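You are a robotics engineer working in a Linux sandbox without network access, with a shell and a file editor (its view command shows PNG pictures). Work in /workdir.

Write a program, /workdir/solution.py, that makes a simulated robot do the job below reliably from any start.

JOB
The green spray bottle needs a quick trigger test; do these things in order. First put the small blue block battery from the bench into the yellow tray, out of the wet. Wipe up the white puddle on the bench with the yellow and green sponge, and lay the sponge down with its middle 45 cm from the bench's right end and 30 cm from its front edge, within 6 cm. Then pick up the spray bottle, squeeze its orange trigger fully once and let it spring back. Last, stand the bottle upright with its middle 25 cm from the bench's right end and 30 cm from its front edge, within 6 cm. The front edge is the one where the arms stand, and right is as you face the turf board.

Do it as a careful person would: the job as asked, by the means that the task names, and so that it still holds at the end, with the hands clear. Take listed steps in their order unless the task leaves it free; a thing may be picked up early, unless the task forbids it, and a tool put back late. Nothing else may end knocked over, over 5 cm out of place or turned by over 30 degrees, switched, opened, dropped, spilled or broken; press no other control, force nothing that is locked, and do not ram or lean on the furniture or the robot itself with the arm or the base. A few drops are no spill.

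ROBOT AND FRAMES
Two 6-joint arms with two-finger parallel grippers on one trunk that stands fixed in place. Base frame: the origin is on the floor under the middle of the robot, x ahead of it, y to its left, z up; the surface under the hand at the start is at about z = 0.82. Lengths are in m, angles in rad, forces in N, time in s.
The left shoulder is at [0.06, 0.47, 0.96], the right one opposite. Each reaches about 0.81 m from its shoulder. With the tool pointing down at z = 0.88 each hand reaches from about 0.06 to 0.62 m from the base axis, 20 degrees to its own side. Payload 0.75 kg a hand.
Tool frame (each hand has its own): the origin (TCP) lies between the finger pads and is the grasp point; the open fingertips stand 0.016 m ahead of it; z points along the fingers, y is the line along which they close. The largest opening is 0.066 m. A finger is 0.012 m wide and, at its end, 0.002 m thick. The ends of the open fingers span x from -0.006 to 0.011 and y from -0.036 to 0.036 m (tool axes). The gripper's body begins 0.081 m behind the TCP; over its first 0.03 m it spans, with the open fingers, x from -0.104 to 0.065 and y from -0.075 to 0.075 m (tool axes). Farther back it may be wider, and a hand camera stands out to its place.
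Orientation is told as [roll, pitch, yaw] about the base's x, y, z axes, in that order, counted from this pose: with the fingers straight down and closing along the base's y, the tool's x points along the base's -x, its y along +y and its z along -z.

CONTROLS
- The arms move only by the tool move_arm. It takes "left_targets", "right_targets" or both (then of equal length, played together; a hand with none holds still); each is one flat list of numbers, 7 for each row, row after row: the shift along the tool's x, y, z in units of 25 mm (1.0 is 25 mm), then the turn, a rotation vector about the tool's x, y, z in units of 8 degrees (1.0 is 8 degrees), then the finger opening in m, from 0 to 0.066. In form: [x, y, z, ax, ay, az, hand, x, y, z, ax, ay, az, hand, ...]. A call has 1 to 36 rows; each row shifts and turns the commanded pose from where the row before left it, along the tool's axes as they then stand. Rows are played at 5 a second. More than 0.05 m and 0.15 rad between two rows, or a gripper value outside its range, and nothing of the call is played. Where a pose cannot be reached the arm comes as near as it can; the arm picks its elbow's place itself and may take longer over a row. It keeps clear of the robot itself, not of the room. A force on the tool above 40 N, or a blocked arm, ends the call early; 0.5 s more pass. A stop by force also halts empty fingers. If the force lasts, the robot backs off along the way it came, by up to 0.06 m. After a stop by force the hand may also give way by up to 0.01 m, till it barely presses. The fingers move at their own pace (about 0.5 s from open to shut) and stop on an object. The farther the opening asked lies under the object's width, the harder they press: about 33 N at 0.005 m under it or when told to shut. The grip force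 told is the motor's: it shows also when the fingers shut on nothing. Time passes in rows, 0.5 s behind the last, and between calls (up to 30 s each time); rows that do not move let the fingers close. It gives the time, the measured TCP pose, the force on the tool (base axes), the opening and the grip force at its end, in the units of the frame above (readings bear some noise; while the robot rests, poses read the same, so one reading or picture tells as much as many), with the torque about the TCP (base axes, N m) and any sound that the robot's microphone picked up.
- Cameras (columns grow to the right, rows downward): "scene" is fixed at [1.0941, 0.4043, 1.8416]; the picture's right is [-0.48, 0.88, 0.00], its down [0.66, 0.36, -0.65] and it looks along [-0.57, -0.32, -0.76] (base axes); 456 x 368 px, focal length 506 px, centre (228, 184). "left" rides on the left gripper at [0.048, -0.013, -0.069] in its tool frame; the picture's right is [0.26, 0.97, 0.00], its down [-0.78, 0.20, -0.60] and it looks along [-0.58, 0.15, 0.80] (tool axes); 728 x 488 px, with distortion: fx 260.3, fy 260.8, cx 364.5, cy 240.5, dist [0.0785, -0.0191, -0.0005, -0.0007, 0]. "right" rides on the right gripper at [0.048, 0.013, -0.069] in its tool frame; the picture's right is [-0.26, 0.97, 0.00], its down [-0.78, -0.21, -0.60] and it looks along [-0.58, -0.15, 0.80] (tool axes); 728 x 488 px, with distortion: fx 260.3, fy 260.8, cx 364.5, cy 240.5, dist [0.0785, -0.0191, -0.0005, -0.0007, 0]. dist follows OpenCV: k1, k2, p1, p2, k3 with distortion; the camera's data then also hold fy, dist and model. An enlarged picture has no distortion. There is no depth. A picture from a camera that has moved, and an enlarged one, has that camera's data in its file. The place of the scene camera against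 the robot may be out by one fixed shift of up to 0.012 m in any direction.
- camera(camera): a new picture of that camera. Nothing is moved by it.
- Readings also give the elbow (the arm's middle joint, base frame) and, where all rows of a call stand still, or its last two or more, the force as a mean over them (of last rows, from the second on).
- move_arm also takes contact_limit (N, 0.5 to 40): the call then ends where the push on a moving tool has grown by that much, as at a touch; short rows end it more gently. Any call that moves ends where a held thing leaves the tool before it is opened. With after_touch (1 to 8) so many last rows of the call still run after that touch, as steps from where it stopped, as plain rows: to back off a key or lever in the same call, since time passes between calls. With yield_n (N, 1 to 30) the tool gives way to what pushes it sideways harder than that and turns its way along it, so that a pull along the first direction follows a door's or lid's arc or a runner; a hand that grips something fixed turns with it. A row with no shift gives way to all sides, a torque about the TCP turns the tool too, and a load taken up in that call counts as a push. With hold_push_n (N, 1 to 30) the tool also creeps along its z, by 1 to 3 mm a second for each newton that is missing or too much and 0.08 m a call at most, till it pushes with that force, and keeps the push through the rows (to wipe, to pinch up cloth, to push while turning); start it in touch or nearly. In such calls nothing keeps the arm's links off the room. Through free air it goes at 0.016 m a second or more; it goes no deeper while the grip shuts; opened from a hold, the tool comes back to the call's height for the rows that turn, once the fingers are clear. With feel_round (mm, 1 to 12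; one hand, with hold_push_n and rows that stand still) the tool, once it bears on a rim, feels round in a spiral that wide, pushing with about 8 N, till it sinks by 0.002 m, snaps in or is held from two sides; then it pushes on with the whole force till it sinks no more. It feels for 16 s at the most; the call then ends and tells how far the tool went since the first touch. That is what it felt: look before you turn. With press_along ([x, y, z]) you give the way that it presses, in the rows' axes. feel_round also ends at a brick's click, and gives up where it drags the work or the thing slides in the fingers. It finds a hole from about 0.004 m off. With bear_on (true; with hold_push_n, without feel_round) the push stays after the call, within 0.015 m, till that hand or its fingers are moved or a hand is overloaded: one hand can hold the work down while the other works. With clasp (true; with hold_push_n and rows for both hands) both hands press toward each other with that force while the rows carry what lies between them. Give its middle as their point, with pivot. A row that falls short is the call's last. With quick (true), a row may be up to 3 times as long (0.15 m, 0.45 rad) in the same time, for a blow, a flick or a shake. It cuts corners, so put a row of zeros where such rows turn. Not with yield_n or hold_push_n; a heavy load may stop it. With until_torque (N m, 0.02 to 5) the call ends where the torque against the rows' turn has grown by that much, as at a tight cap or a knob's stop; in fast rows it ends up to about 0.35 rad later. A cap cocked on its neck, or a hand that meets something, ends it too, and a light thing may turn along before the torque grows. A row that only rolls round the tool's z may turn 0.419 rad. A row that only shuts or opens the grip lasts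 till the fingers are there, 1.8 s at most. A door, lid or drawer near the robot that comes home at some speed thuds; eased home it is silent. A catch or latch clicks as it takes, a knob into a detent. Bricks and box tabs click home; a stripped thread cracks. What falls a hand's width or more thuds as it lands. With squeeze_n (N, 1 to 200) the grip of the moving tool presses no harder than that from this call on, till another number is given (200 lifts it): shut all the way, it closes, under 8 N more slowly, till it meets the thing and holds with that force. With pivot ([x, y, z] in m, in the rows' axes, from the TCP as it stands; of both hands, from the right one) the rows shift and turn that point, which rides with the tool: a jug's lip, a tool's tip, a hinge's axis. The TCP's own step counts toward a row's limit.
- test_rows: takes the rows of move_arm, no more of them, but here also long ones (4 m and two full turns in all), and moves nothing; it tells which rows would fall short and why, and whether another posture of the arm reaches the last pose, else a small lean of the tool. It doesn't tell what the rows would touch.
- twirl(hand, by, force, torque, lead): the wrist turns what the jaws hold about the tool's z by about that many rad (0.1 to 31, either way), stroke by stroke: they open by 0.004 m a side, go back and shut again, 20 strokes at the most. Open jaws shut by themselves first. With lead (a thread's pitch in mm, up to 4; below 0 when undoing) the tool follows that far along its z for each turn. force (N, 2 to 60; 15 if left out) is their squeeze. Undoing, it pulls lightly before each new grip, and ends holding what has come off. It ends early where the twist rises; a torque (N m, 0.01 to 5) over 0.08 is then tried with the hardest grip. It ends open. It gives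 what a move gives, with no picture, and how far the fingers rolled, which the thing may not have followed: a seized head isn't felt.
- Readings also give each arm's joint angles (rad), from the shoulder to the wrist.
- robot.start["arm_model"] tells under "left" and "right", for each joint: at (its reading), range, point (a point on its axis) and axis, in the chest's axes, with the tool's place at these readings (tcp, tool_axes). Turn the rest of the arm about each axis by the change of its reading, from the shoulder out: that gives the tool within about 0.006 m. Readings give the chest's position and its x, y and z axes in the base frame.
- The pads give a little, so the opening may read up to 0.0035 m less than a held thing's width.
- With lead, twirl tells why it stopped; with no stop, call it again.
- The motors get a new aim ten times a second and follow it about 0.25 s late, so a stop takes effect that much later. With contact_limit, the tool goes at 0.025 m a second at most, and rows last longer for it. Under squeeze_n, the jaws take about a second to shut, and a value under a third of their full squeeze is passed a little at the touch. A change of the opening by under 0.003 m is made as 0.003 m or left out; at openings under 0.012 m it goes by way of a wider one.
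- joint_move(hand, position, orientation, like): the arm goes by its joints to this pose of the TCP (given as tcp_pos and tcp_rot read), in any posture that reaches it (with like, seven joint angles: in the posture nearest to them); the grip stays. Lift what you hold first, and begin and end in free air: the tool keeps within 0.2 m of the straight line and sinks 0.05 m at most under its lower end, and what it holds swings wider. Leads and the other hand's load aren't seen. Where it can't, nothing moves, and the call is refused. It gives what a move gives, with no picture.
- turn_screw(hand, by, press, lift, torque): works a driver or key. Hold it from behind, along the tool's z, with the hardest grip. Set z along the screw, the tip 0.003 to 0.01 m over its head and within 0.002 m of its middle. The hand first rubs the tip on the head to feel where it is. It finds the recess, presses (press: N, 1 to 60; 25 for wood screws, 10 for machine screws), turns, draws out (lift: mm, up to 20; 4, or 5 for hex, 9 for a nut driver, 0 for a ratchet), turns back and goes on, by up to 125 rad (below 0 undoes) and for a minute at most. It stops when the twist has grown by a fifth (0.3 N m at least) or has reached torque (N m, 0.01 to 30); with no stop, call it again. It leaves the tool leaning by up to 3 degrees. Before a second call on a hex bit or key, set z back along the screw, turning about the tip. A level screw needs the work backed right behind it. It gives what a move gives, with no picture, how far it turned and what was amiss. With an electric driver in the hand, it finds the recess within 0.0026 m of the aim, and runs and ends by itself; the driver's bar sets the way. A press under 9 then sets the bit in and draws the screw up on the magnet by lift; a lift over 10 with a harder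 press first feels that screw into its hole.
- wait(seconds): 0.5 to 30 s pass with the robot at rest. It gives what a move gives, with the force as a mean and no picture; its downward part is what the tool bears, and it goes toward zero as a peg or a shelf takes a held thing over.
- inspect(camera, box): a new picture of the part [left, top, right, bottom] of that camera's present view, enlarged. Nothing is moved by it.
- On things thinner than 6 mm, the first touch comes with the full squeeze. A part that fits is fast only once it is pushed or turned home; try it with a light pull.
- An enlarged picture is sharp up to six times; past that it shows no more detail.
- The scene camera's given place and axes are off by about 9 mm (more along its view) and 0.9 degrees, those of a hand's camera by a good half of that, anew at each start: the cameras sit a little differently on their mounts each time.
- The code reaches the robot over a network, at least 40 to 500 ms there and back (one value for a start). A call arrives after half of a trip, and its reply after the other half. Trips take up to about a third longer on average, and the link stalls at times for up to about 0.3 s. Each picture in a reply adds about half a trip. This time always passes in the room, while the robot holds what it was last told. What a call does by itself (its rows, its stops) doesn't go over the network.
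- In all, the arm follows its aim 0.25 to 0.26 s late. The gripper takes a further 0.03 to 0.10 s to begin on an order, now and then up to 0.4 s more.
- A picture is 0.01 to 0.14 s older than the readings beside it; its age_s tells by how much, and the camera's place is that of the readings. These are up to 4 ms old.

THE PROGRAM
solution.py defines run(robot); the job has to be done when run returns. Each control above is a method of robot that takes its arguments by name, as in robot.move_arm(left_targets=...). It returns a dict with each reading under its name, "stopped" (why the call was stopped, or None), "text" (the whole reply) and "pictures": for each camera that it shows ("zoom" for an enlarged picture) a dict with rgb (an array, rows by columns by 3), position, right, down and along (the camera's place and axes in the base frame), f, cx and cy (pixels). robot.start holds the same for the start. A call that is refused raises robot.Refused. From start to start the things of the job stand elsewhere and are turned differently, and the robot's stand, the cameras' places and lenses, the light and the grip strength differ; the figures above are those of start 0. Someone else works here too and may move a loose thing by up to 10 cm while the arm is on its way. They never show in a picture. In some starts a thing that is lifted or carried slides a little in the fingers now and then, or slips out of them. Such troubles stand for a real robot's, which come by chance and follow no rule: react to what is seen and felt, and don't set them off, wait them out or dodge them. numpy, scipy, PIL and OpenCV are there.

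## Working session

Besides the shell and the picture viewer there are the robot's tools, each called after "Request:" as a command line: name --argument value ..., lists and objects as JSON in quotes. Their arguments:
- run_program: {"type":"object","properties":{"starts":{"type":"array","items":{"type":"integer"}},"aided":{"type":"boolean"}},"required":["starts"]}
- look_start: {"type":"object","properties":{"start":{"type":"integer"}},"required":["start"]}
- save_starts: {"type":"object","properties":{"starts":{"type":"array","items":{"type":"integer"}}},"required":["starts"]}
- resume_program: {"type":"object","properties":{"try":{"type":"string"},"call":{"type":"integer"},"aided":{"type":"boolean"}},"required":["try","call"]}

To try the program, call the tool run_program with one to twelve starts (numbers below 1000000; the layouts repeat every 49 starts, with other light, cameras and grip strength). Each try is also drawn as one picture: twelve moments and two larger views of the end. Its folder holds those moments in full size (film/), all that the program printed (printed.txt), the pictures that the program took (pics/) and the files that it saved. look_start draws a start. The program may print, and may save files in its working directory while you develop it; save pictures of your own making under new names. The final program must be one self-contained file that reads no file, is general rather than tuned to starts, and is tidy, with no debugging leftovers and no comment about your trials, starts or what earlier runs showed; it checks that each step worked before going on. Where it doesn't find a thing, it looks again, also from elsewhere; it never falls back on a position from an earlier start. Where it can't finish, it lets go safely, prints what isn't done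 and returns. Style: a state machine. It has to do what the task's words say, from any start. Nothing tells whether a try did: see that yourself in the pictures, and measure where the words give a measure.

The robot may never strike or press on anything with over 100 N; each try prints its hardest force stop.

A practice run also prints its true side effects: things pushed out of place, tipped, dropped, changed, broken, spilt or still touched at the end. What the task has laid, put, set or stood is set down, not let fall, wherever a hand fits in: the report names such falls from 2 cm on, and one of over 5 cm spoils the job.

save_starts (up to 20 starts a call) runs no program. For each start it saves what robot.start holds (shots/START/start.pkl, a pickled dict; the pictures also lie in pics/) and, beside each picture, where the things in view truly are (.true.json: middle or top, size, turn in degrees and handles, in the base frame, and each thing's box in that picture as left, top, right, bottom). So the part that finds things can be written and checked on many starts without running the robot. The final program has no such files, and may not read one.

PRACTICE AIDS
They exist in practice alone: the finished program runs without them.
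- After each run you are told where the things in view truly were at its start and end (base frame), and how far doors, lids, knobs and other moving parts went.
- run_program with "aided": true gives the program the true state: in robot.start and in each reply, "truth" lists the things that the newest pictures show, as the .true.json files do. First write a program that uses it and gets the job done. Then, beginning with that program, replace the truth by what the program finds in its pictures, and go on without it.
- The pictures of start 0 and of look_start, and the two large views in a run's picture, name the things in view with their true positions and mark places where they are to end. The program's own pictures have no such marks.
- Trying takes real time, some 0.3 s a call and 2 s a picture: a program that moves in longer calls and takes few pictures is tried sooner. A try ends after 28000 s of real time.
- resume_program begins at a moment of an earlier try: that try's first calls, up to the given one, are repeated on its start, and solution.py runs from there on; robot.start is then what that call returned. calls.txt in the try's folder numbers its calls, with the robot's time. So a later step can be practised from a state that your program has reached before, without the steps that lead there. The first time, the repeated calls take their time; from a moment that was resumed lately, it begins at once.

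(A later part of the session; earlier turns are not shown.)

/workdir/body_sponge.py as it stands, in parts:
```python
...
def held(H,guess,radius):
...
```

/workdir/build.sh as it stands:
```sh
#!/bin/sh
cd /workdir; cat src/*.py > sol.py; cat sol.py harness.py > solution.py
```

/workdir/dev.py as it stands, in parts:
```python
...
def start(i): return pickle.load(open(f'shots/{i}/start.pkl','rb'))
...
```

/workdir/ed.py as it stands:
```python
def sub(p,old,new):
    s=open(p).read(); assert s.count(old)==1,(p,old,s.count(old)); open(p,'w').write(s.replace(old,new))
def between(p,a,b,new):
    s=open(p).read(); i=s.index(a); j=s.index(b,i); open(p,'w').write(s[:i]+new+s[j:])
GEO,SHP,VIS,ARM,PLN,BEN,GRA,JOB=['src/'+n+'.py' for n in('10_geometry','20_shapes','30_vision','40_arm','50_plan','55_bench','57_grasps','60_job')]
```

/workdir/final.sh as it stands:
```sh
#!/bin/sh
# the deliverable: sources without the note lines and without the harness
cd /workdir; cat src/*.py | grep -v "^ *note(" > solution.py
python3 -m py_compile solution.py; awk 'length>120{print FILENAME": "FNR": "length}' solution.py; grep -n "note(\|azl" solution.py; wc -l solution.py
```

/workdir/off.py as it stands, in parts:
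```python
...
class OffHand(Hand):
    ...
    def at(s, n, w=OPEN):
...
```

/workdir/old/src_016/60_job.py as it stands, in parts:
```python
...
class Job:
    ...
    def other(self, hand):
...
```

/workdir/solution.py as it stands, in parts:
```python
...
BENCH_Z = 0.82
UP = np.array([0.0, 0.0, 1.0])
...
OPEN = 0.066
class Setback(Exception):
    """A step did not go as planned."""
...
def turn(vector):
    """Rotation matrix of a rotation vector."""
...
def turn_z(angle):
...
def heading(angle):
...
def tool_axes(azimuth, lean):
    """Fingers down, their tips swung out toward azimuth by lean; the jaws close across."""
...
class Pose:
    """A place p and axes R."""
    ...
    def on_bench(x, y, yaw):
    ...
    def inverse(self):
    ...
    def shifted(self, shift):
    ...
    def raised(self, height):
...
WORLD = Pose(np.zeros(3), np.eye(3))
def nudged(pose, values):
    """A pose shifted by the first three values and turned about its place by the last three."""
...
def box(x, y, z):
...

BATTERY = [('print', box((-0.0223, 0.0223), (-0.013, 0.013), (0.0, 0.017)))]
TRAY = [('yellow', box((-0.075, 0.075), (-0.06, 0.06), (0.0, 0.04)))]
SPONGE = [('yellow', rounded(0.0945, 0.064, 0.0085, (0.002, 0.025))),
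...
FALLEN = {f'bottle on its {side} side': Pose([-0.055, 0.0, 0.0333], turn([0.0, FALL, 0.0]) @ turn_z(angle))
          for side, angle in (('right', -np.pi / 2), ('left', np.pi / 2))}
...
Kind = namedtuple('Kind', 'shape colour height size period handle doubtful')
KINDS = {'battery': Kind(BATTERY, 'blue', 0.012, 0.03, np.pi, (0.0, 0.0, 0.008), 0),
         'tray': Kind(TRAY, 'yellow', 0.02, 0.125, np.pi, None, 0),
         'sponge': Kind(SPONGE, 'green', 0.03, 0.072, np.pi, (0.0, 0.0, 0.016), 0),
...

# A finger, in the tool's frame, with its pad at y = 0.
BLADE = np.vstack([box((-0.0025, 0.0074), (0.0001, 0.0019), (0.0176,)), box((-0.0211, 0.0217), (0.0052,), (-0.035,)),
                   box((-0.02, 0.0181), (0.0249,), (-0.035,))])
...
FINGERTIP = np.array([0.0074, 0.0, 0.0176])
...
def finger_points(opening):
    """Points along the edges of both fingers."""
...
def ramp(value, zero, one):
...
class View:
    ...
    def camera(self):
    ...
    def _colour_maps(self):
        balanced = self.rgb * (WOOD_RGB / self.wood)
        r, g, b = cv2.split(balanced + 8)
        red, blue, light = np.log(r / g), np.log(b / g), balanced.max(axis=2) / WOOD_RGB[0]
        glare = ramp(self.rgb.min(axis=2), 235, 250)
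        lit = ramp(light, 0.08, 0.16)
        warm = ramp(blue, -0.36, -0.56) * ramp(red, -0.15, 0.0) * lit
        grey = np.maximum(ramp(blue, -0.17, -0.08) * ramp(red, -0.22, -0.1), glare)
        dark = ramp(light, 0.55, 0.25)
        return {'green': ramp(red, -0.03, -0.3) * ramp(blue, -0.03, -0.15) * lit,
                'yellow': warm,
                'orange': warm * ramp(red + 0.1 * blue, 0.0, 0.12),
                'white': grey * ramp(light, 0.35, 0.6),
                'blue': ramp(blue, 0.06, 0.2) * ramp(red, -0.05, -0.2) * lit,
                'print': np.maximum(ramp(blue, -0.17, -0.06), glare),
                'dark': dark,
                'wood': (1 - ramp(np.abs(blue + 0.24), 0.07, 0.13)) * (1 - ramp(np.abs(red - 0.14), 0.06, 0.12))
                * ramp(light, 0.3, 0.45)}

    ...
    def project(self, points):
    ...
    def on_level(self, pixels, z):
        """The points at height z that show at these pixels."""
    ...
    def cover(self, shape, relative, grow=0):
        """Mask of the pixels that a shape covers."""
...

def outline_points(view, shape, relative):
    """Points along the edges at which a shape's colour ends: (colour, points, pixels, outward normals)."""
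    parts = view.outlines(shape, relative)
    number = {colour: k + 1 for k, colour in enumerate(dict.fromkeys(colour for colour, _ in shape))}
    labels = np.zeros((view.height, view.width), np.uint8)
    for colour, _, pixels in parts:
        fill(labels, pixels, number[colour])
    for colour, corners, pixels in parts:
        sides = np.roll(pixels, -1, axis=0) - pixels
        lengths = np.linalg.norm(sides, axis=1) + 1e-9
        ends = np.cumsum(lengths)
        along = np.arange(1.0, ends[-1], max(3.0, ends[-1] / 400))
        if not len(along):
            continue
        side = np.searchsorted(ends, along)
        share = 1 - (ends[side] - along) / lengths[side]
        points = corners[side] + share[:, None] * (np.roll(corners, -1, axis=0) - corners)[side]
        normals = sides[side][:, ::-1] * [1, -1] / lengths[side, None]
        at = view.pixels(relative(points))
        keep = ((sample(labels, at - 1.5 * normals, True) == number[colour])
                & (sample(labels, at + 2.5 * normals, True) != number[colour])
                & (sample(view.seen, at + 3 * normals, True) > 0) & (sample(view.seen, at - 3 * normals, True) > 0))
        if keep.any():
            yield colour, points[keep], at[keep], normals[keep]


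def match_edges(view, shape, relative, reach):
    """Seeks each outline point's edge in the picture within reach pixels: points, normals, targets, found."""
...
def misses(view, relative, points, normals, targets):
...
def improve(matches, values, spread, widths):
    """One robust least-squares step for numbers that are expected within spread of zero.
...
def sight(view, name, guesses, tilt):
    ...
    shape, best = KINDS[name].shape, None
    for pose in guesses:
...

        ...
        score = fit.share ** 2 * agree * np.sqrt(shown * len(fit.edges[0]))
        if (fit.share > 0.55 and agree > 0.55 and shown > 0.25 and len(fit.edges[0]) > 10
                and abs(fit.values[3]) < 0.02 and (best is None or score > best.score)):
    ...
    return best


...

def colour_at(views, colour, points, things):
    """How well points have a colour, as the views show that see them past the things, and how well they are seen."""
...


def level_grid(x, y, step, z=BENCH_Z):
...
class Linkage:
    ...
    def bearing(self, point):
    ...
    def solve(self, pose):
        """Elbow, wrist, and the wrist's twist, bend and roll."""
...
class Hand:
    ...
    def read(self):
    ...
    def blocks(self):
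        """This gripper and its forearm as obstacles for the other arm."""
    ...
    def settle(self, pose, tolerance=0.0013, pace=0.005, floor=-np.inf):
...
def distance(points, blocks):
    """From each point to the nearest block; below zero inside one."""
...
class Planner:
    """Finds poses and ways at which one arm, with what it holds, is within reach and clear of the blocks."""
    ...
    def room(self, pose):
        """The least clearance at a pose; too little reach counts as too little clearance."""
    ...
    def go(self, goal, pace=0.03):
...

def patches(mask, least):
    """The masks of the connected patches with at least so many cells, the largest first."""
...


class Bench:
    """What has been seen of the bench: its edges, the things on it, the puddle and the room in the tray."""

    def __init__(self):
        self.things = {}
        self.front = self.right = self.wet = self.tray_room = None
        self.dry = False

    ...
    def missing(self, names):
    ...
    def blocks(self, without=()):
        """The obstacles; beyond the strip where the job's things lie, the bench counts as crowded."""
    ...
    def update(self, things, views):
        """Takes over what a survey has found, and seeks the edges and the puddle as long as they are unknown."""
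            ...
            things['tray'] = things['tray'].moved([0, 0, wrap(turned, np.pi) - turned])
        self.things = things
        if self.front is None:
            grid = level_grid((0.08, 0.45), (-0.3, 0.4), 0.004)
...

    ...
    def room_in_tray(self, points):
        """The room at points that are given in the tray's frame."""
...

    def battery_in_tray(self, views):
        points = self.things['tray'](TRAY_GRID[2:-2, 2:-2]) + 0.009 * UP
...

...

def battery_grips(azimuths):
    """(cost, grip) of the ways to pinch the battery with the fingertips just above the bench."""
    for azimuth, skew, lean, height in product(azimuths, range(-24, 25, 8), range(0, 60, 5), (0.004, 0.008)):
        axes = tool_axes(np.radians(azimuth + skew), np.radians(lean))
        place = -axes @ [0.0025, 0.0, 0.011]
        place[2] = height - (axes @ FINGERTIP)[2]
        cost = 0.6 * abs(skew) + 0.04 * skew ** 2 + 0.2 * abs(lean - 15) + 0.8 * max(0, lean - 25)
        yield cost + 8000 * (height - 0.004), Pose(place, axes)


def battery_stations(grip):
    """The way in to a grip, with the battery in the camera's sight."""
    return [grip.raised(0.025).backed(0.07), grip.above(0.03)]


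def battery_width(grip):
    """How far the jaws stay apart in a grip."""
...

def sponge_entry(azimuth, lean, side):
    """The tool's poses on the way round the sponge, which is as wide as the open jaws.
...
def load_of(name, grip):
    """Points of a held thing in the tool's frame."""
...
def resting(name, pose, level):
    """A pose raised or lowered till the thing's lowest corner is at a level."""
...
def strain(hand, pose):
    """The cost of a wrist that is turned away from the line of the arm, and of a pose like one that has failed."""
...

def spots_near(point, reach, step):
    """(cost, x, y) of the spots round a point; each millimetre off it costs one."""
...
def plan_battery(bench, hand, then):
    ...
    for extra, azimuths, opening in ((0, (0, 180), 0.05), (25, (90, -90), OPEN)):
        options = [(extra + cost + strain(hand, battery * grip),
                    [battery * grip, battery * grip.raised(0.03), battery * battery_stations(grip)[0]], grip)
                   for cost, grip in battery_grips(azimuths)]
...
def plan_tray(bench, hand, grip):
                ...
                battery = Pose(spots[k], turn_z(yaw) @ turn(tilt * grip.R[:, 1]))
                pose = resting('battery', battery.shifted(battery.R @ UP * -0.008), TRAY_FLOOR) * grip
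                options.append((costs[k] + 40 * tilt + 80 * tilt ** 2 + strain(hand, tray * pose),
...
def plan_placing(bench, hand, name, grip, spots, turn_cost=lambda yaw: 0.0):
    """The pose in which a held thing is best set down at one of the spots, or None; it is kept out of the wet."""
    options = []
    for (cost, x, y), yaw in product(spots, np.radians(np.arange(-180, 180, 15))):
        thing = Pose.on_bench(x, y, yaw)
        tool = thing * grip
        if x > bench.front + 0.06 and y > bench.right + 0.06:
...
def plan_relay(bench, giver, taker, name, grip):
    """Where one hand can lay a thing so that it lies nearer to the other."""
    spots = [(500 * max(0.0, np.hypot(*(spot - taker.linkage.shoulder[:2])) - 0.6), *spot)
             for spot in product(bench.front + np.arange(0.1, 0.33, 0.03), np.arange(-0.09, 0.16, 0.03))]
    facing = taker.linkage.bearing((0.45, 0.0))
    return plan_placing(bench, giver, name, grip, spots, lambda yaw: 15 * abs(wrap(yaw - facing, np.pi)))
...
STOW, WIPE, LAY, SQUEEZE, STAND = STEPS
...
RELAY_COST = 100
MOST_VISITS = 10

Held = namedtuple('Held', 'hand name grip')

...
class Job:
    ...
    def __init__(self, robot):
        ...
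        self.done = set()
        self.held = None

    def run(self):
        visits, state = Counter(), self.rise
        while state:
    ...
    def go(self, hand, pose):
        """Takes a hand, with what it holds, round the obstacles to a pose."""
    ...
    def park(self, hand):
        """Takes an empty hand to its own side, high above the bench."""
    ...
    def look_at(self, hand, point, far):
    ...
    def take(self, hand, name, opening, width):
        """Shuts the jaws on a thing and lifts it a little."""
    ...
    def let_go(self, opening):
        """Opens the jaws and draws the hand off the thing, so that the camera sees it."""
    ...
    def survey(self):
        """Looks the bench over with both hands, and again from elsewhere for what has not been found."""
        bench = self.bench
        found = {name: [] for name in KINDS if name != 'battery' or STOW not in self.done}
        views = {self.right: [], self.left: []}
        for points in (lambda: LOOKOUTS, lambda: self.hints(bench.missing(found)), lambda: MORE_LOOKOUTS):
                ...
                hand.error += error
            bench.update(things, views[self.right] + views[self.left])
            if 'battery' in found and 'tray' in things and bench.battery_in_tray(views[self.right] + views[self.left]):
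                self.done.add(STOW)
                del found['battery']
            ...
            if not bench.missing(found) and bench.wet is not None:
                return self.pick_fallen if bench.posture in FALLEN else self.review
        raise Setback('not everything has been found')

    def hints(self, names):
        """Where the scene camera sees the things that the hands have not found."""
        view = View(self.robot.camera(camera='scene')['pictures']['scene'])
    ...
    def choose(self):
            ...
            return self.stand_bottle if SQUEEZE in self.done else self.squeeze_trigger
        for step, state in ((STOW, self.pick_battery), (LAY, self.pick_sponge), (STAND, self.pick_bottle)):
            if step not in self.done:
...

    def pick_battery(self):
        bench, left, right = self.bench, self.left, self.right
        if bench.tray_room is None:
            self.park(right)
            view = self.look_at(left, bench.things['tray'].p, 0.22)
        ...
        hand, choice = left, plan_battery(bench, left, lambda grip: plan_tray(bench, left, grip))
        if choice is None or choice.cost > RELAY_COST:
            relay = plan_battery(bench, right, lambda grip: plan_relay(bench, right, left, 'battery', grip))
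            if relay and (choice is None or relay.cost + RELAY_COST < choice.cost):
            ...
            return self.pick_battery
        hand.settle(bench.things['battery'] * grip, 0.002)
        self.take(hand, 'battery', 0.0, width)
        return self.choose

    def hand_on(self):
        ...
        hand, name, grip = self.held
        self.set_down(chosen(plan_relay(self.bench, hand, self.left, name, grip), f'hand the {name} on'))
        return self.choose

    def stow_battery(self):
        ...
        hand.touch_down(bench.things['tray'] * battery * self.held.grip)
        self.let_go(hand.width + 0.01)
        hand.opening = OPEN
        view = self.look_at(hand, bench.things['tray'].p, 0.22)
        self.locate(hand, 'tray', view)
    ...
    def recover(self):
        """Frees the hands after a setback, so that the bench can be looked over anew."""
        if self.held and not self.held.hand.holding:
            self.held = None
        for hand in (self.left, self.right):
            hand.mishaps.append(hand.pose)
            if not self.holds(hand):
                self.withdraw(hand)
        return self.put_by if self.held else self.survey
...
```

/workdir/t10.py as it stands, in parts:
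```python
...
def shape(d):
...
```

```bash
cd /workdir; cat > e13.py <<'EOF'
from ed import *
# ---- shapes
sub(SHP, """BATTERY = [('print', box((-0.0223, 0.0223), (-0.013, 0.013), (0.0, 0.017)))]
""", """CELL = box((-0.0223, 0.0223), (-0.013, 0.013), (-0.0085, 0.0085))
BATTERY = [('print', CELL + 0.0085 * UP)]
""")
sub(SHP, """KINDS = {'battery': Kind(BATTERY, 'blue', 0.012, 0.03, np.pi, (0.0, 0.0, 0.008), 0),
""", """FLAT_BATTERY = Kind(BATTERY, 'blue', 0.012, 0.03, np.pi, (0.0, 0.0, 0.0085), 0)
# The battery's entry is replaced for as long as it lies askew.
KINDS = {'battery': FLAT_BATTERY,
""")
sub(SHP, """
# A finger, in the tool's frame""", """

def askew_battery(middle):
    \"\"\"The Kind and the pose on the bench of a battery whose middle is at a pose, however that is turned.\"\"\"
    across = min(middle.R.T[1:], key=lambda axis: abs(axis[2]))
    pose = Pose.on_bench(*middle.p[:2], np.arctan2(-across[0], across[1]))
    corners = (pose.inverse() * middle)(CELL)
    if corners[:, 2].min() < 0.007:
        if abs(middle.R[2, 2]) > 0.98:
            return FLAT_BATTERY._replace(shape=[('label', CELL + 0.0085 * UP)]), pose
        corners -= corners[:, 2].min() * UP
    return FLAT_BATTERY._replace(shape=[('label', corners)], period=2 * np.pi, handle=corners.mean(axis=0)), pose


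# A finger, in the tool's frame""")
# ---- vision
sub(VIS, """        dark = ramp(light, 0.55, 0.25)
        return {""", """        white, bluish = grey * ramp(light, 0.35, 0.6), ramp(blue, 0.06, 0.2) * ramp(red, -0.05, -0.2) * lit
        return {""")
sub(VIS, """                'white': grey * ramp(light, 0.35, 0.6),
                'blue': ramp(blue, 0.06, 0.2) * ramp(red, -0.05, -0.2) * lit,
""", """                'white': white,
                'blue': bluish,
                'label': np.maximum(bluish, 0.6 * white),
""")
sub(VIS, "'dark': dark,", "'dark': ramp(light, 0.55, 0.25),")
sub(VIS, """        if (fit.share > 0.55 and agree""", """        # The bottle's white head shows no outline against the white wall.
        least = 0.4 if name == 'bottle' and agree > 0.85 else 0.55
        if (fit.share > least and agree""")
sub(VIS, """def colour_at(""", """def blue_outline(view, spot):
    \"\"\"The outline of the blue patch close to a spot, or None if that patch is not wholly in view.\"\"\"
    near = view.cover([('blue', box(*[(-0.05, 0.05)] * 3))], view.camera.inverse() * WORLD.shifted(spot))
    blue = (view.colour['blue'] > 0.4).astype(np.uint8) & view.seen & near
    for patch in patches(cv2.dilate(blue, np.ones((9, 9), np.uint8)), 300)[:1]:
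        if np.mean(view.seen[patch]) > 0.97 and not (patch[:2].any() or patch[:, [0, -1]].any()):
            return cv2.convexHull(np.argwhere(patch & (blue > 0))[:, ::-1].astype(np.float32))[:, 0]
    return None


def fit_tumbled(views, spot):
    \"\"\"The pose of the battery's middle, however it lies, from its outlines in close views; or None.\"\"\"
    outlines = {view: outline for view in views if (outline := blue_outline(view, spot)) is not None}
    if len(outlines) < 2:
        return None
    ways = np.array([heading(angle)[:2] for angle in np.arange(0, np.pi, np.pi / 12)])
    offs = []
    for view, outline in outlines.items():
        spans = outline @ ways.T
        ray = view.on_level((spans.min(axis=0) + spans.max(axis=0)) @ ways / len(ways), BENCH_Z) - view.camera.p
        offs.append(np.eye(3) - np.outer(ray, ray) / (ray @ ray))
    middle = np.linalg.solve(sum(offs), sum(off @ view.camera.p for off, view in zip(offs, outlines)))
    turns = Rotation.from_quat(np.random.default_rng(0).normal(size=(6000, 4))).as_matrix()
    corners = middle + CELL @ turns.transpose(0, 2, 1)
    misfit = sum(np.abs(np.ptp(view.project(corners) @ ways.T, axis=1) - np.ptp(outline @ ways.T, axis=0)).sum(axis=1)
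                 for view, outline in outlines.items())
    pose, share = max((fit_jointly(views, [('label', CELL)], Pose(middle, turns[k])) for k in np.argsort(misfit)[:8]),
                      key=lambda fit: fit[1])
    note('tumbled', len(outlines), middle, pose.p, pose.R[2], share)
    return pose if share > 0.5 else None


def fit_jointly(views, shape, guess):
    \"\"\"Fits a shape in all six ways to several views, each of which may be a little off: the pose and the share.\"\"\"
    spread = np.array([0.01] * 3 + [0.2] * 3 + ([0.001] * 3 + [0.006] * 3) * len(views))
    values = np.zeros(len(spread))
    for reach in (12, 9, 6, 4, 4):
        matches, good = [], []
        for k, view in enumerate(views, 1):
            def place(own, view=view):
                return (nudged(view.tool, own[6:]) * view.mount).inverse() * nudged(guess, own)

            which = np.r_[:6, 6 * k:6 * k + 6]
            *edges, found = match_edges(view, shape, place(values[which]), reach)
            matches.append((view, [column[found] for column in edges], which, place))
            good.extend(found & (np.abs(misses(view, place(values[which]), *edges)) < 1.5))
        values = improve(matches, values, spread, reach * np.array([0.6, 0.4, 0.25, 0.25]))
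    return nudged(guess, values), float(np.mean(good or [0]))


def colour_at(""")
s = open(BEN).read(); i = s.index('def patches'); j = s.index('class Bench'); P = s[i:j]
open(BEN, 'w').write(s[:i] + s[j:])
sub(VIS, "def outline_points(", P + "def outline_points(")
# ---- bench
sub(BEN, """    def battery_in_tray(self, views):""", """    def blue_spots(self, views):
        \"\"\"Where the views show something blue on the job's part of the bench, the likeliest place first.\"\"\"
        grid = level_grid((self.front, self.front + 0.46), (self.right, self.right + 0.95), 0.004, BENCH_Z + 0.02)
        blue = colour_at(views, 'blue', grid, {})[0].astype(np.float32)
        return [grid[patch].mean(axis=0) for patch in patches(cv2.GaussianBlur(blue, (0, 0), 2) > 0.08, 10)[:2]]

    def in_tray(self, pose):
        return bool(np.all(np.abs(self.things['tray'].inverse()(pose.p)[:2]) < [0.066, 0.051]))

    def battery_in_tray(self, views):""")
# ---- grasps
between(GRA, "def battery_grips", "def battery_stations", '''def battery_grips(azimuths):
    """(cost, grip) of the ways to pinch the battery with the fingertips just below its middle."""
    level = KINDS['battery'].handle[2] - FLAT_BATTERY.handle[2]
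    for azimuth, swerve, lean, height in product(azimuths, range(-24, 25, 8), range(0, 60, 5), (0.004, 0.008)):
        axes = tool_axes(np.radians(azimuth + swerve), np.radians(lean))
        place = -axes @ [0.0025, 0.0, 0.011]
        place[2] = level + height - (axes @ FINGERTIP)[2]
        skew = np.degrees(battery_sides(axes)[1])
        cost = 0.6 * skew + 0.04 * skew ** 2 + 0.2 * abs(lean - 15) + 0.8 * max(0, lean - 25)
        if skew < 32:
            yield cost + 8000 * (height - 0.004), Pose(place, axes)


''')
between(GRA, "def battery_width", "def sponge_entry", '''def battery_sides(axes):
    """How far apart those sides of the battery are that face the jaws, and by what angle the jaws are off them."""
    corners = KINDS['battery'].shape[0][1]
    edges = corners[[4, 2, 1]] - corners[0]
    lengths = np.linalg.norm(edges, axis=1)
    cosines = np.abs(edges @ axes[:, 1]) / lengths
    return lengths[np.argmax(cosines)], np.arccos(min(1.0, cosines.max()))


def battery_width(grip):
    """How far the jaws stay apart in a grip."""
    length, skew = battery_sides(grip.R)
    return length / np.cos(skew) + 0.008 * skew


''')
sub(GRA, """        options = [(extra + cost + strain(hand, battery * grip),
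""", """        options = [(extra + cost + strain(hand, battery * grip) + crowding(bench, battery * grip, opening),
""")
sub(GRA, """def spots_near(""", """def crowding(bench, pose, opening):
    \"\"\"The cost of fingertips that come down on the fittings in the tray.\"\"\"
    if not bench.in_tray(pose):
        return 0.0
    tips = (bench.things['tray'].inverse() * pose)(finger_points(opening))
    return 8000 * max(0.0, 0.005 - bench.room_in_tray(tips[np.argsort(tips[:, 2])[:16]]).min())


def spots_near(""")
sub(GRA, """    options = []
    for (cost, x, y), yaw in product(spots, np.radians(np.arange(-180, 180, 15))):
        thing = Pose.on_bench(x, y, yaw)
""", """    options, sink = [], min(0.0, resting(name, WORLD, 0.003).p[2])
    for (cost, x, y), yaw in product(spots, np.radians(np.arange(-180, 180, 15))):
        thing = Pose.on_bench(x, y, yaw).raised(sink)
""")
sub(GRA, "battery.shifted(battery.R @ UP * -0.008)", "battery.shifted(-battery.R @ KINDS['battery'].handle)")
sub(GRA, """    \"\"\"Where one hand can lay a thing so that it lies nearer to the other.\"\"\"
    spots = [(500 * max(0.0, np.hypot(*(spot - taker.linkage.shoulder[:2])) - 0.6), *spot)
             for spot in product(bench.front + np.arange(0.1, 0.33, 0.03), np.arange(-0.09, 0.16, 0.03))]
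""", """    \"\"\"Where one hand can lay a thing so that it lies nearer to the other, with room round it.\"\"\"
    points = level_grid((bench.front + 0.1, bench.front + 0.33), (-0.09, 0.16), 0.03).reshape(-1, 3)
    far = np.linalg.norm((points - taker.linkage.shoulder)[:, :2], axis=1) - 0.6
    cramped = 0.06 - distance(points, bench.blocks([name]))
    spots = zip(500 * np.maximum(far, 0) + 1000 * np.maximum(cramped, 0), *points.T[:2])
""")
# ---- job
sub(JOB, """        self.held = None

    def run(self):""", """        self.held = None
        self.battery_falls = 0

    def run(self):""")
sub(JOB, """        bench = self.bench
        found = {name: [] for name in KINDS if name != 'battery' or STOW not in self.done}
""", """        bench, KINDS['battery'] = self.bench, FLAT_BATTERY
        found = {name: [] for name in KINDS if name != 'battery' or not (STOW in self.done or self.battery_falls)}
""")
sub(JOB, """            bench.update(things, views[self.right] + views[self.left])
""", """            bench.update(things, views[self.right] + views[self.left])
""")
sub(JOB, """            if 'battery' in found and 'tray' in things and bench.battery_in_tray(views[self.right] + views[self.left]):
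""", """            if 'battery' in found and 'tray' in things and bench.battery_in_tray(bench.views):
""")
sub(JOB, """                return self.pick_fallen if bench.posture in FALLEN else self.review
        raise Setback('not everything has been found')
""", """                return self.pick_fallen if bench.posture in FALLEN else self.review
        if bench.missing(found) == {'battery'} and bench.wet is not None:
            return self.seek_battery
        raise Setback('not everything has been found')
""")
sub(BEN, """        self.things = {}
""", """        self.things, self.views = {}, []
""")
sub(BEN, """        self.things = things
        if self.front is None:""", """        self.things, self.views = things, views
        if self.front is None:""")
sub(BEN, """    def blue_spots(self, views):
        \"\"\"Where the views show""", """    def blue_spots(self):
        \"\"\"Where the survey shows""")
sub(BEN, "blue = colour_at(views, 'blue', grid, {})[0]", "blue = colour_at(self.views, 'blue', grid, {})[0]")
sub(JOB, """        for step, state in ((STOW, self.pick_battery), (LAY""", """        if STOW not in self.done and 'battery' not in self.bench.things:
            return self.seek_battery
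        for step, state in ((STOW, self.pick_battery), (LAY""")
sub(JOB, """    def pick_battery(self):
        bench, left, right = self.bench, self.left, self.right
        if bench.tray_room is None:
""", """    def seek_battery(self):
        \"\"\"Looks closely at a battery that has fallen, and so may lie askew, on another thing or in the tray.\"\"\"
        bench = self.bench
        for spot in bench.blue_spots():
            hand, views = self.left if spot[1] > 0.03 else self.right, []
            self.park(hand.twin)
            for angle in np.radians([90, -90, 180]) + hand.linkage.bearing(spot):
                with suppress(Setback):
                    views.append(self.look_at(hand, spot + 0.05 * heading(angle), 0.19))
            middle = fit_tumbled(views, spot)
            if middle:
                KINDS['battery'], bench.things['battery'] = askew_battery(middle)
                return self.choose
        if self.battery_falls and bench.battery_in_tray(bench.views):
            return self.leave_battery
        raise Setback('the battery has not been found')

    def leave_battery(self):
        \"\"\"A battery that has fallen into the tray and cannot be taken up again stays as it lies.\"\"\"
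        print('the battery fell into the tray and could not be set down anew')
        self.bench.things.pop('battery', None)
        self.done.add(STOW)
        return self.choose

    def pick_battery(self):
        bench, left, right = self.bench, self.left, self.right
        if bench.tray_room is None:
""")
sub(JOB, """        if choice is None or choice.cost > RELAY_COST:
""", """        if bench.in_tray(bench.things['battery']):
            if choice is None or self.battery_falls > MOST_FALLS:
                return self.leave_battery
        elif choice is None or choice.cost > RELAY_COST:
""")
sub(JOB, """        hand.settle(bench.things['battery'] * grip, 0.002)
        self.take(hand, 'battery', 0.0, width)
""", """        hand.settle(bench.things['battery'] * grip, 0.002)
        self.take(hand, 'battery', 0.0, width)
""")
sub(JOB, """        self.let_go(hand.width + 0.01)
        hand.opening = OPEN
""", """        self.let_go(hand.width + 0.01)
        hand.opening, self.battery_falls = OPEN, 0
""")
sub(JOB, """f'hand the {name} on'))
        return self.choose
""", """f'hand the {name} on'))
        return self.survey if self.battery_falls else self.choose
""")
sub(JOB, """        if self.held and not self.held.hand.holding:
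            self.held = None
        for hand""", """        if self.held and not self.held.hand.holding:
            self.battery_falls += self.held.name == 'battery'
            self.held = None
        elif 'battery' in self.bench.things:
            self.battery_falls += self.bench.in_tray(self.bench.things['battery'])
        for hand""")
sub(JOB, "MOST_VISITS = 10\n", "MOST_VISITS = 10\nMOST_FALLS = 3\n")
EOF
python3 e13.py && cat > dev_drop.py <<'EOF'

# ======== practice for the fallen battery: the hand lets it fall at an awkward place first
class Job(Job):
    dropped = False
    def choose(self):
        return self.finish if STOW in self.done else super().choose()
    def stow_battery(self):
        if self.dropped: return super().stow_battery()
        self.dropped = True
        b, hand, grip = self.bench, self.left, self.held.grip
        seed = int(1e4 * abs(self.robot.start['left_tcp_pos'][0]) + 1e4 * abs(self.robot.start['right_tcp_pos'][1])); rng = np.random.default_rng(seed)
        mode = MODES[seed % len(MODES)]
        P = Planner(hand, b.blocks(['battery']) + hand.twin.blocks(), hand.width, load_of('battery', grip))
        for _ in range(3000):
            yaw = rng.uniform(-np.pi, np.pi); R = turn_z(yaw); s = rng.choice([1, -1])
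            if mode == 'sponge edge': p = b.things['sponge']([rng.uniform(-.02, .02), s * rng.uniform(.034, .042), .045]); R = turn_z(b.things['sponge'].yaw + rng.choice([1, -1]) * np.pi / 2 + rng.uniform(-.4, .4))
            elif mode == 'sponge top': p = b.things['sponge']([rng.uniform(-.03, .03), s * rng.uniform(0, .02), .045])
            elif mode == 'tray': p = b.things['tray']([rng.uniform(-.04, .04), rng.uniform(-.03, .03), .065])
            elif mode == 'rim': p = b.things['tray']([rng.uniform(-.04, .04), s * rng.uniform(.052, .068), .055])
            else: p = np.array([b.front + rng.uniform(.15, .3), rng.uniform(0, .2), BENCH_Z + .025]); R = R @ turn([s * 1.0, 0, 0])
            pose = Pose(p, R) * grip
            if P.room(pose) > .008: break
        note('DROP', mode, p)
        self.go(hand, pose); hand.grip(OPEN)
        raise Setback('dropped on purpose')
MODES = ['sponge edge', 'tray', 'rim', 'sponge edge', 'roll', 'sponge top', 'tray']
EOF
cat > build_drop.sh <<'EOF'
#!/bin/sh
cd /workdir; ./build.sh; cat dev_drop.py >> solution.py; python3 -m py_compile solution.py
EOF
chmod +x build_drop.sh; ./final.sh; python3 lint.py; ./build_drop.sh
cat > t45.py <<'EOF'
from off import *
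from mont import mont
def note(*a): print(*a)
import off; off.note = note
h = OffHand('031_start213', 'left'); V=[h.at(n) for n in (104,106,118,120,132,134)]
b = Bench(); b.front, b.right, b.views = .24, -.45, V
print(b.blue_spots())
print([blue_outline(v, b.blue_spots()[0]) is not None for v in V])
print(fit_tumbled(V, b.blue_spots()[0]))
EOF
python3 t45.py
```

```text
2026 solution.py
undefined set()
[array([0.383, 0.129, 0.84 ])]
[True, True, True, True, True, True]
tumbled 6 [0.383 0.135 0.843] [0.38  0.14  0.845] [-0.954 -0.294 -0.066] 0.6436170212765957
<off.Pose object at 0x7fbf8839c470>
```

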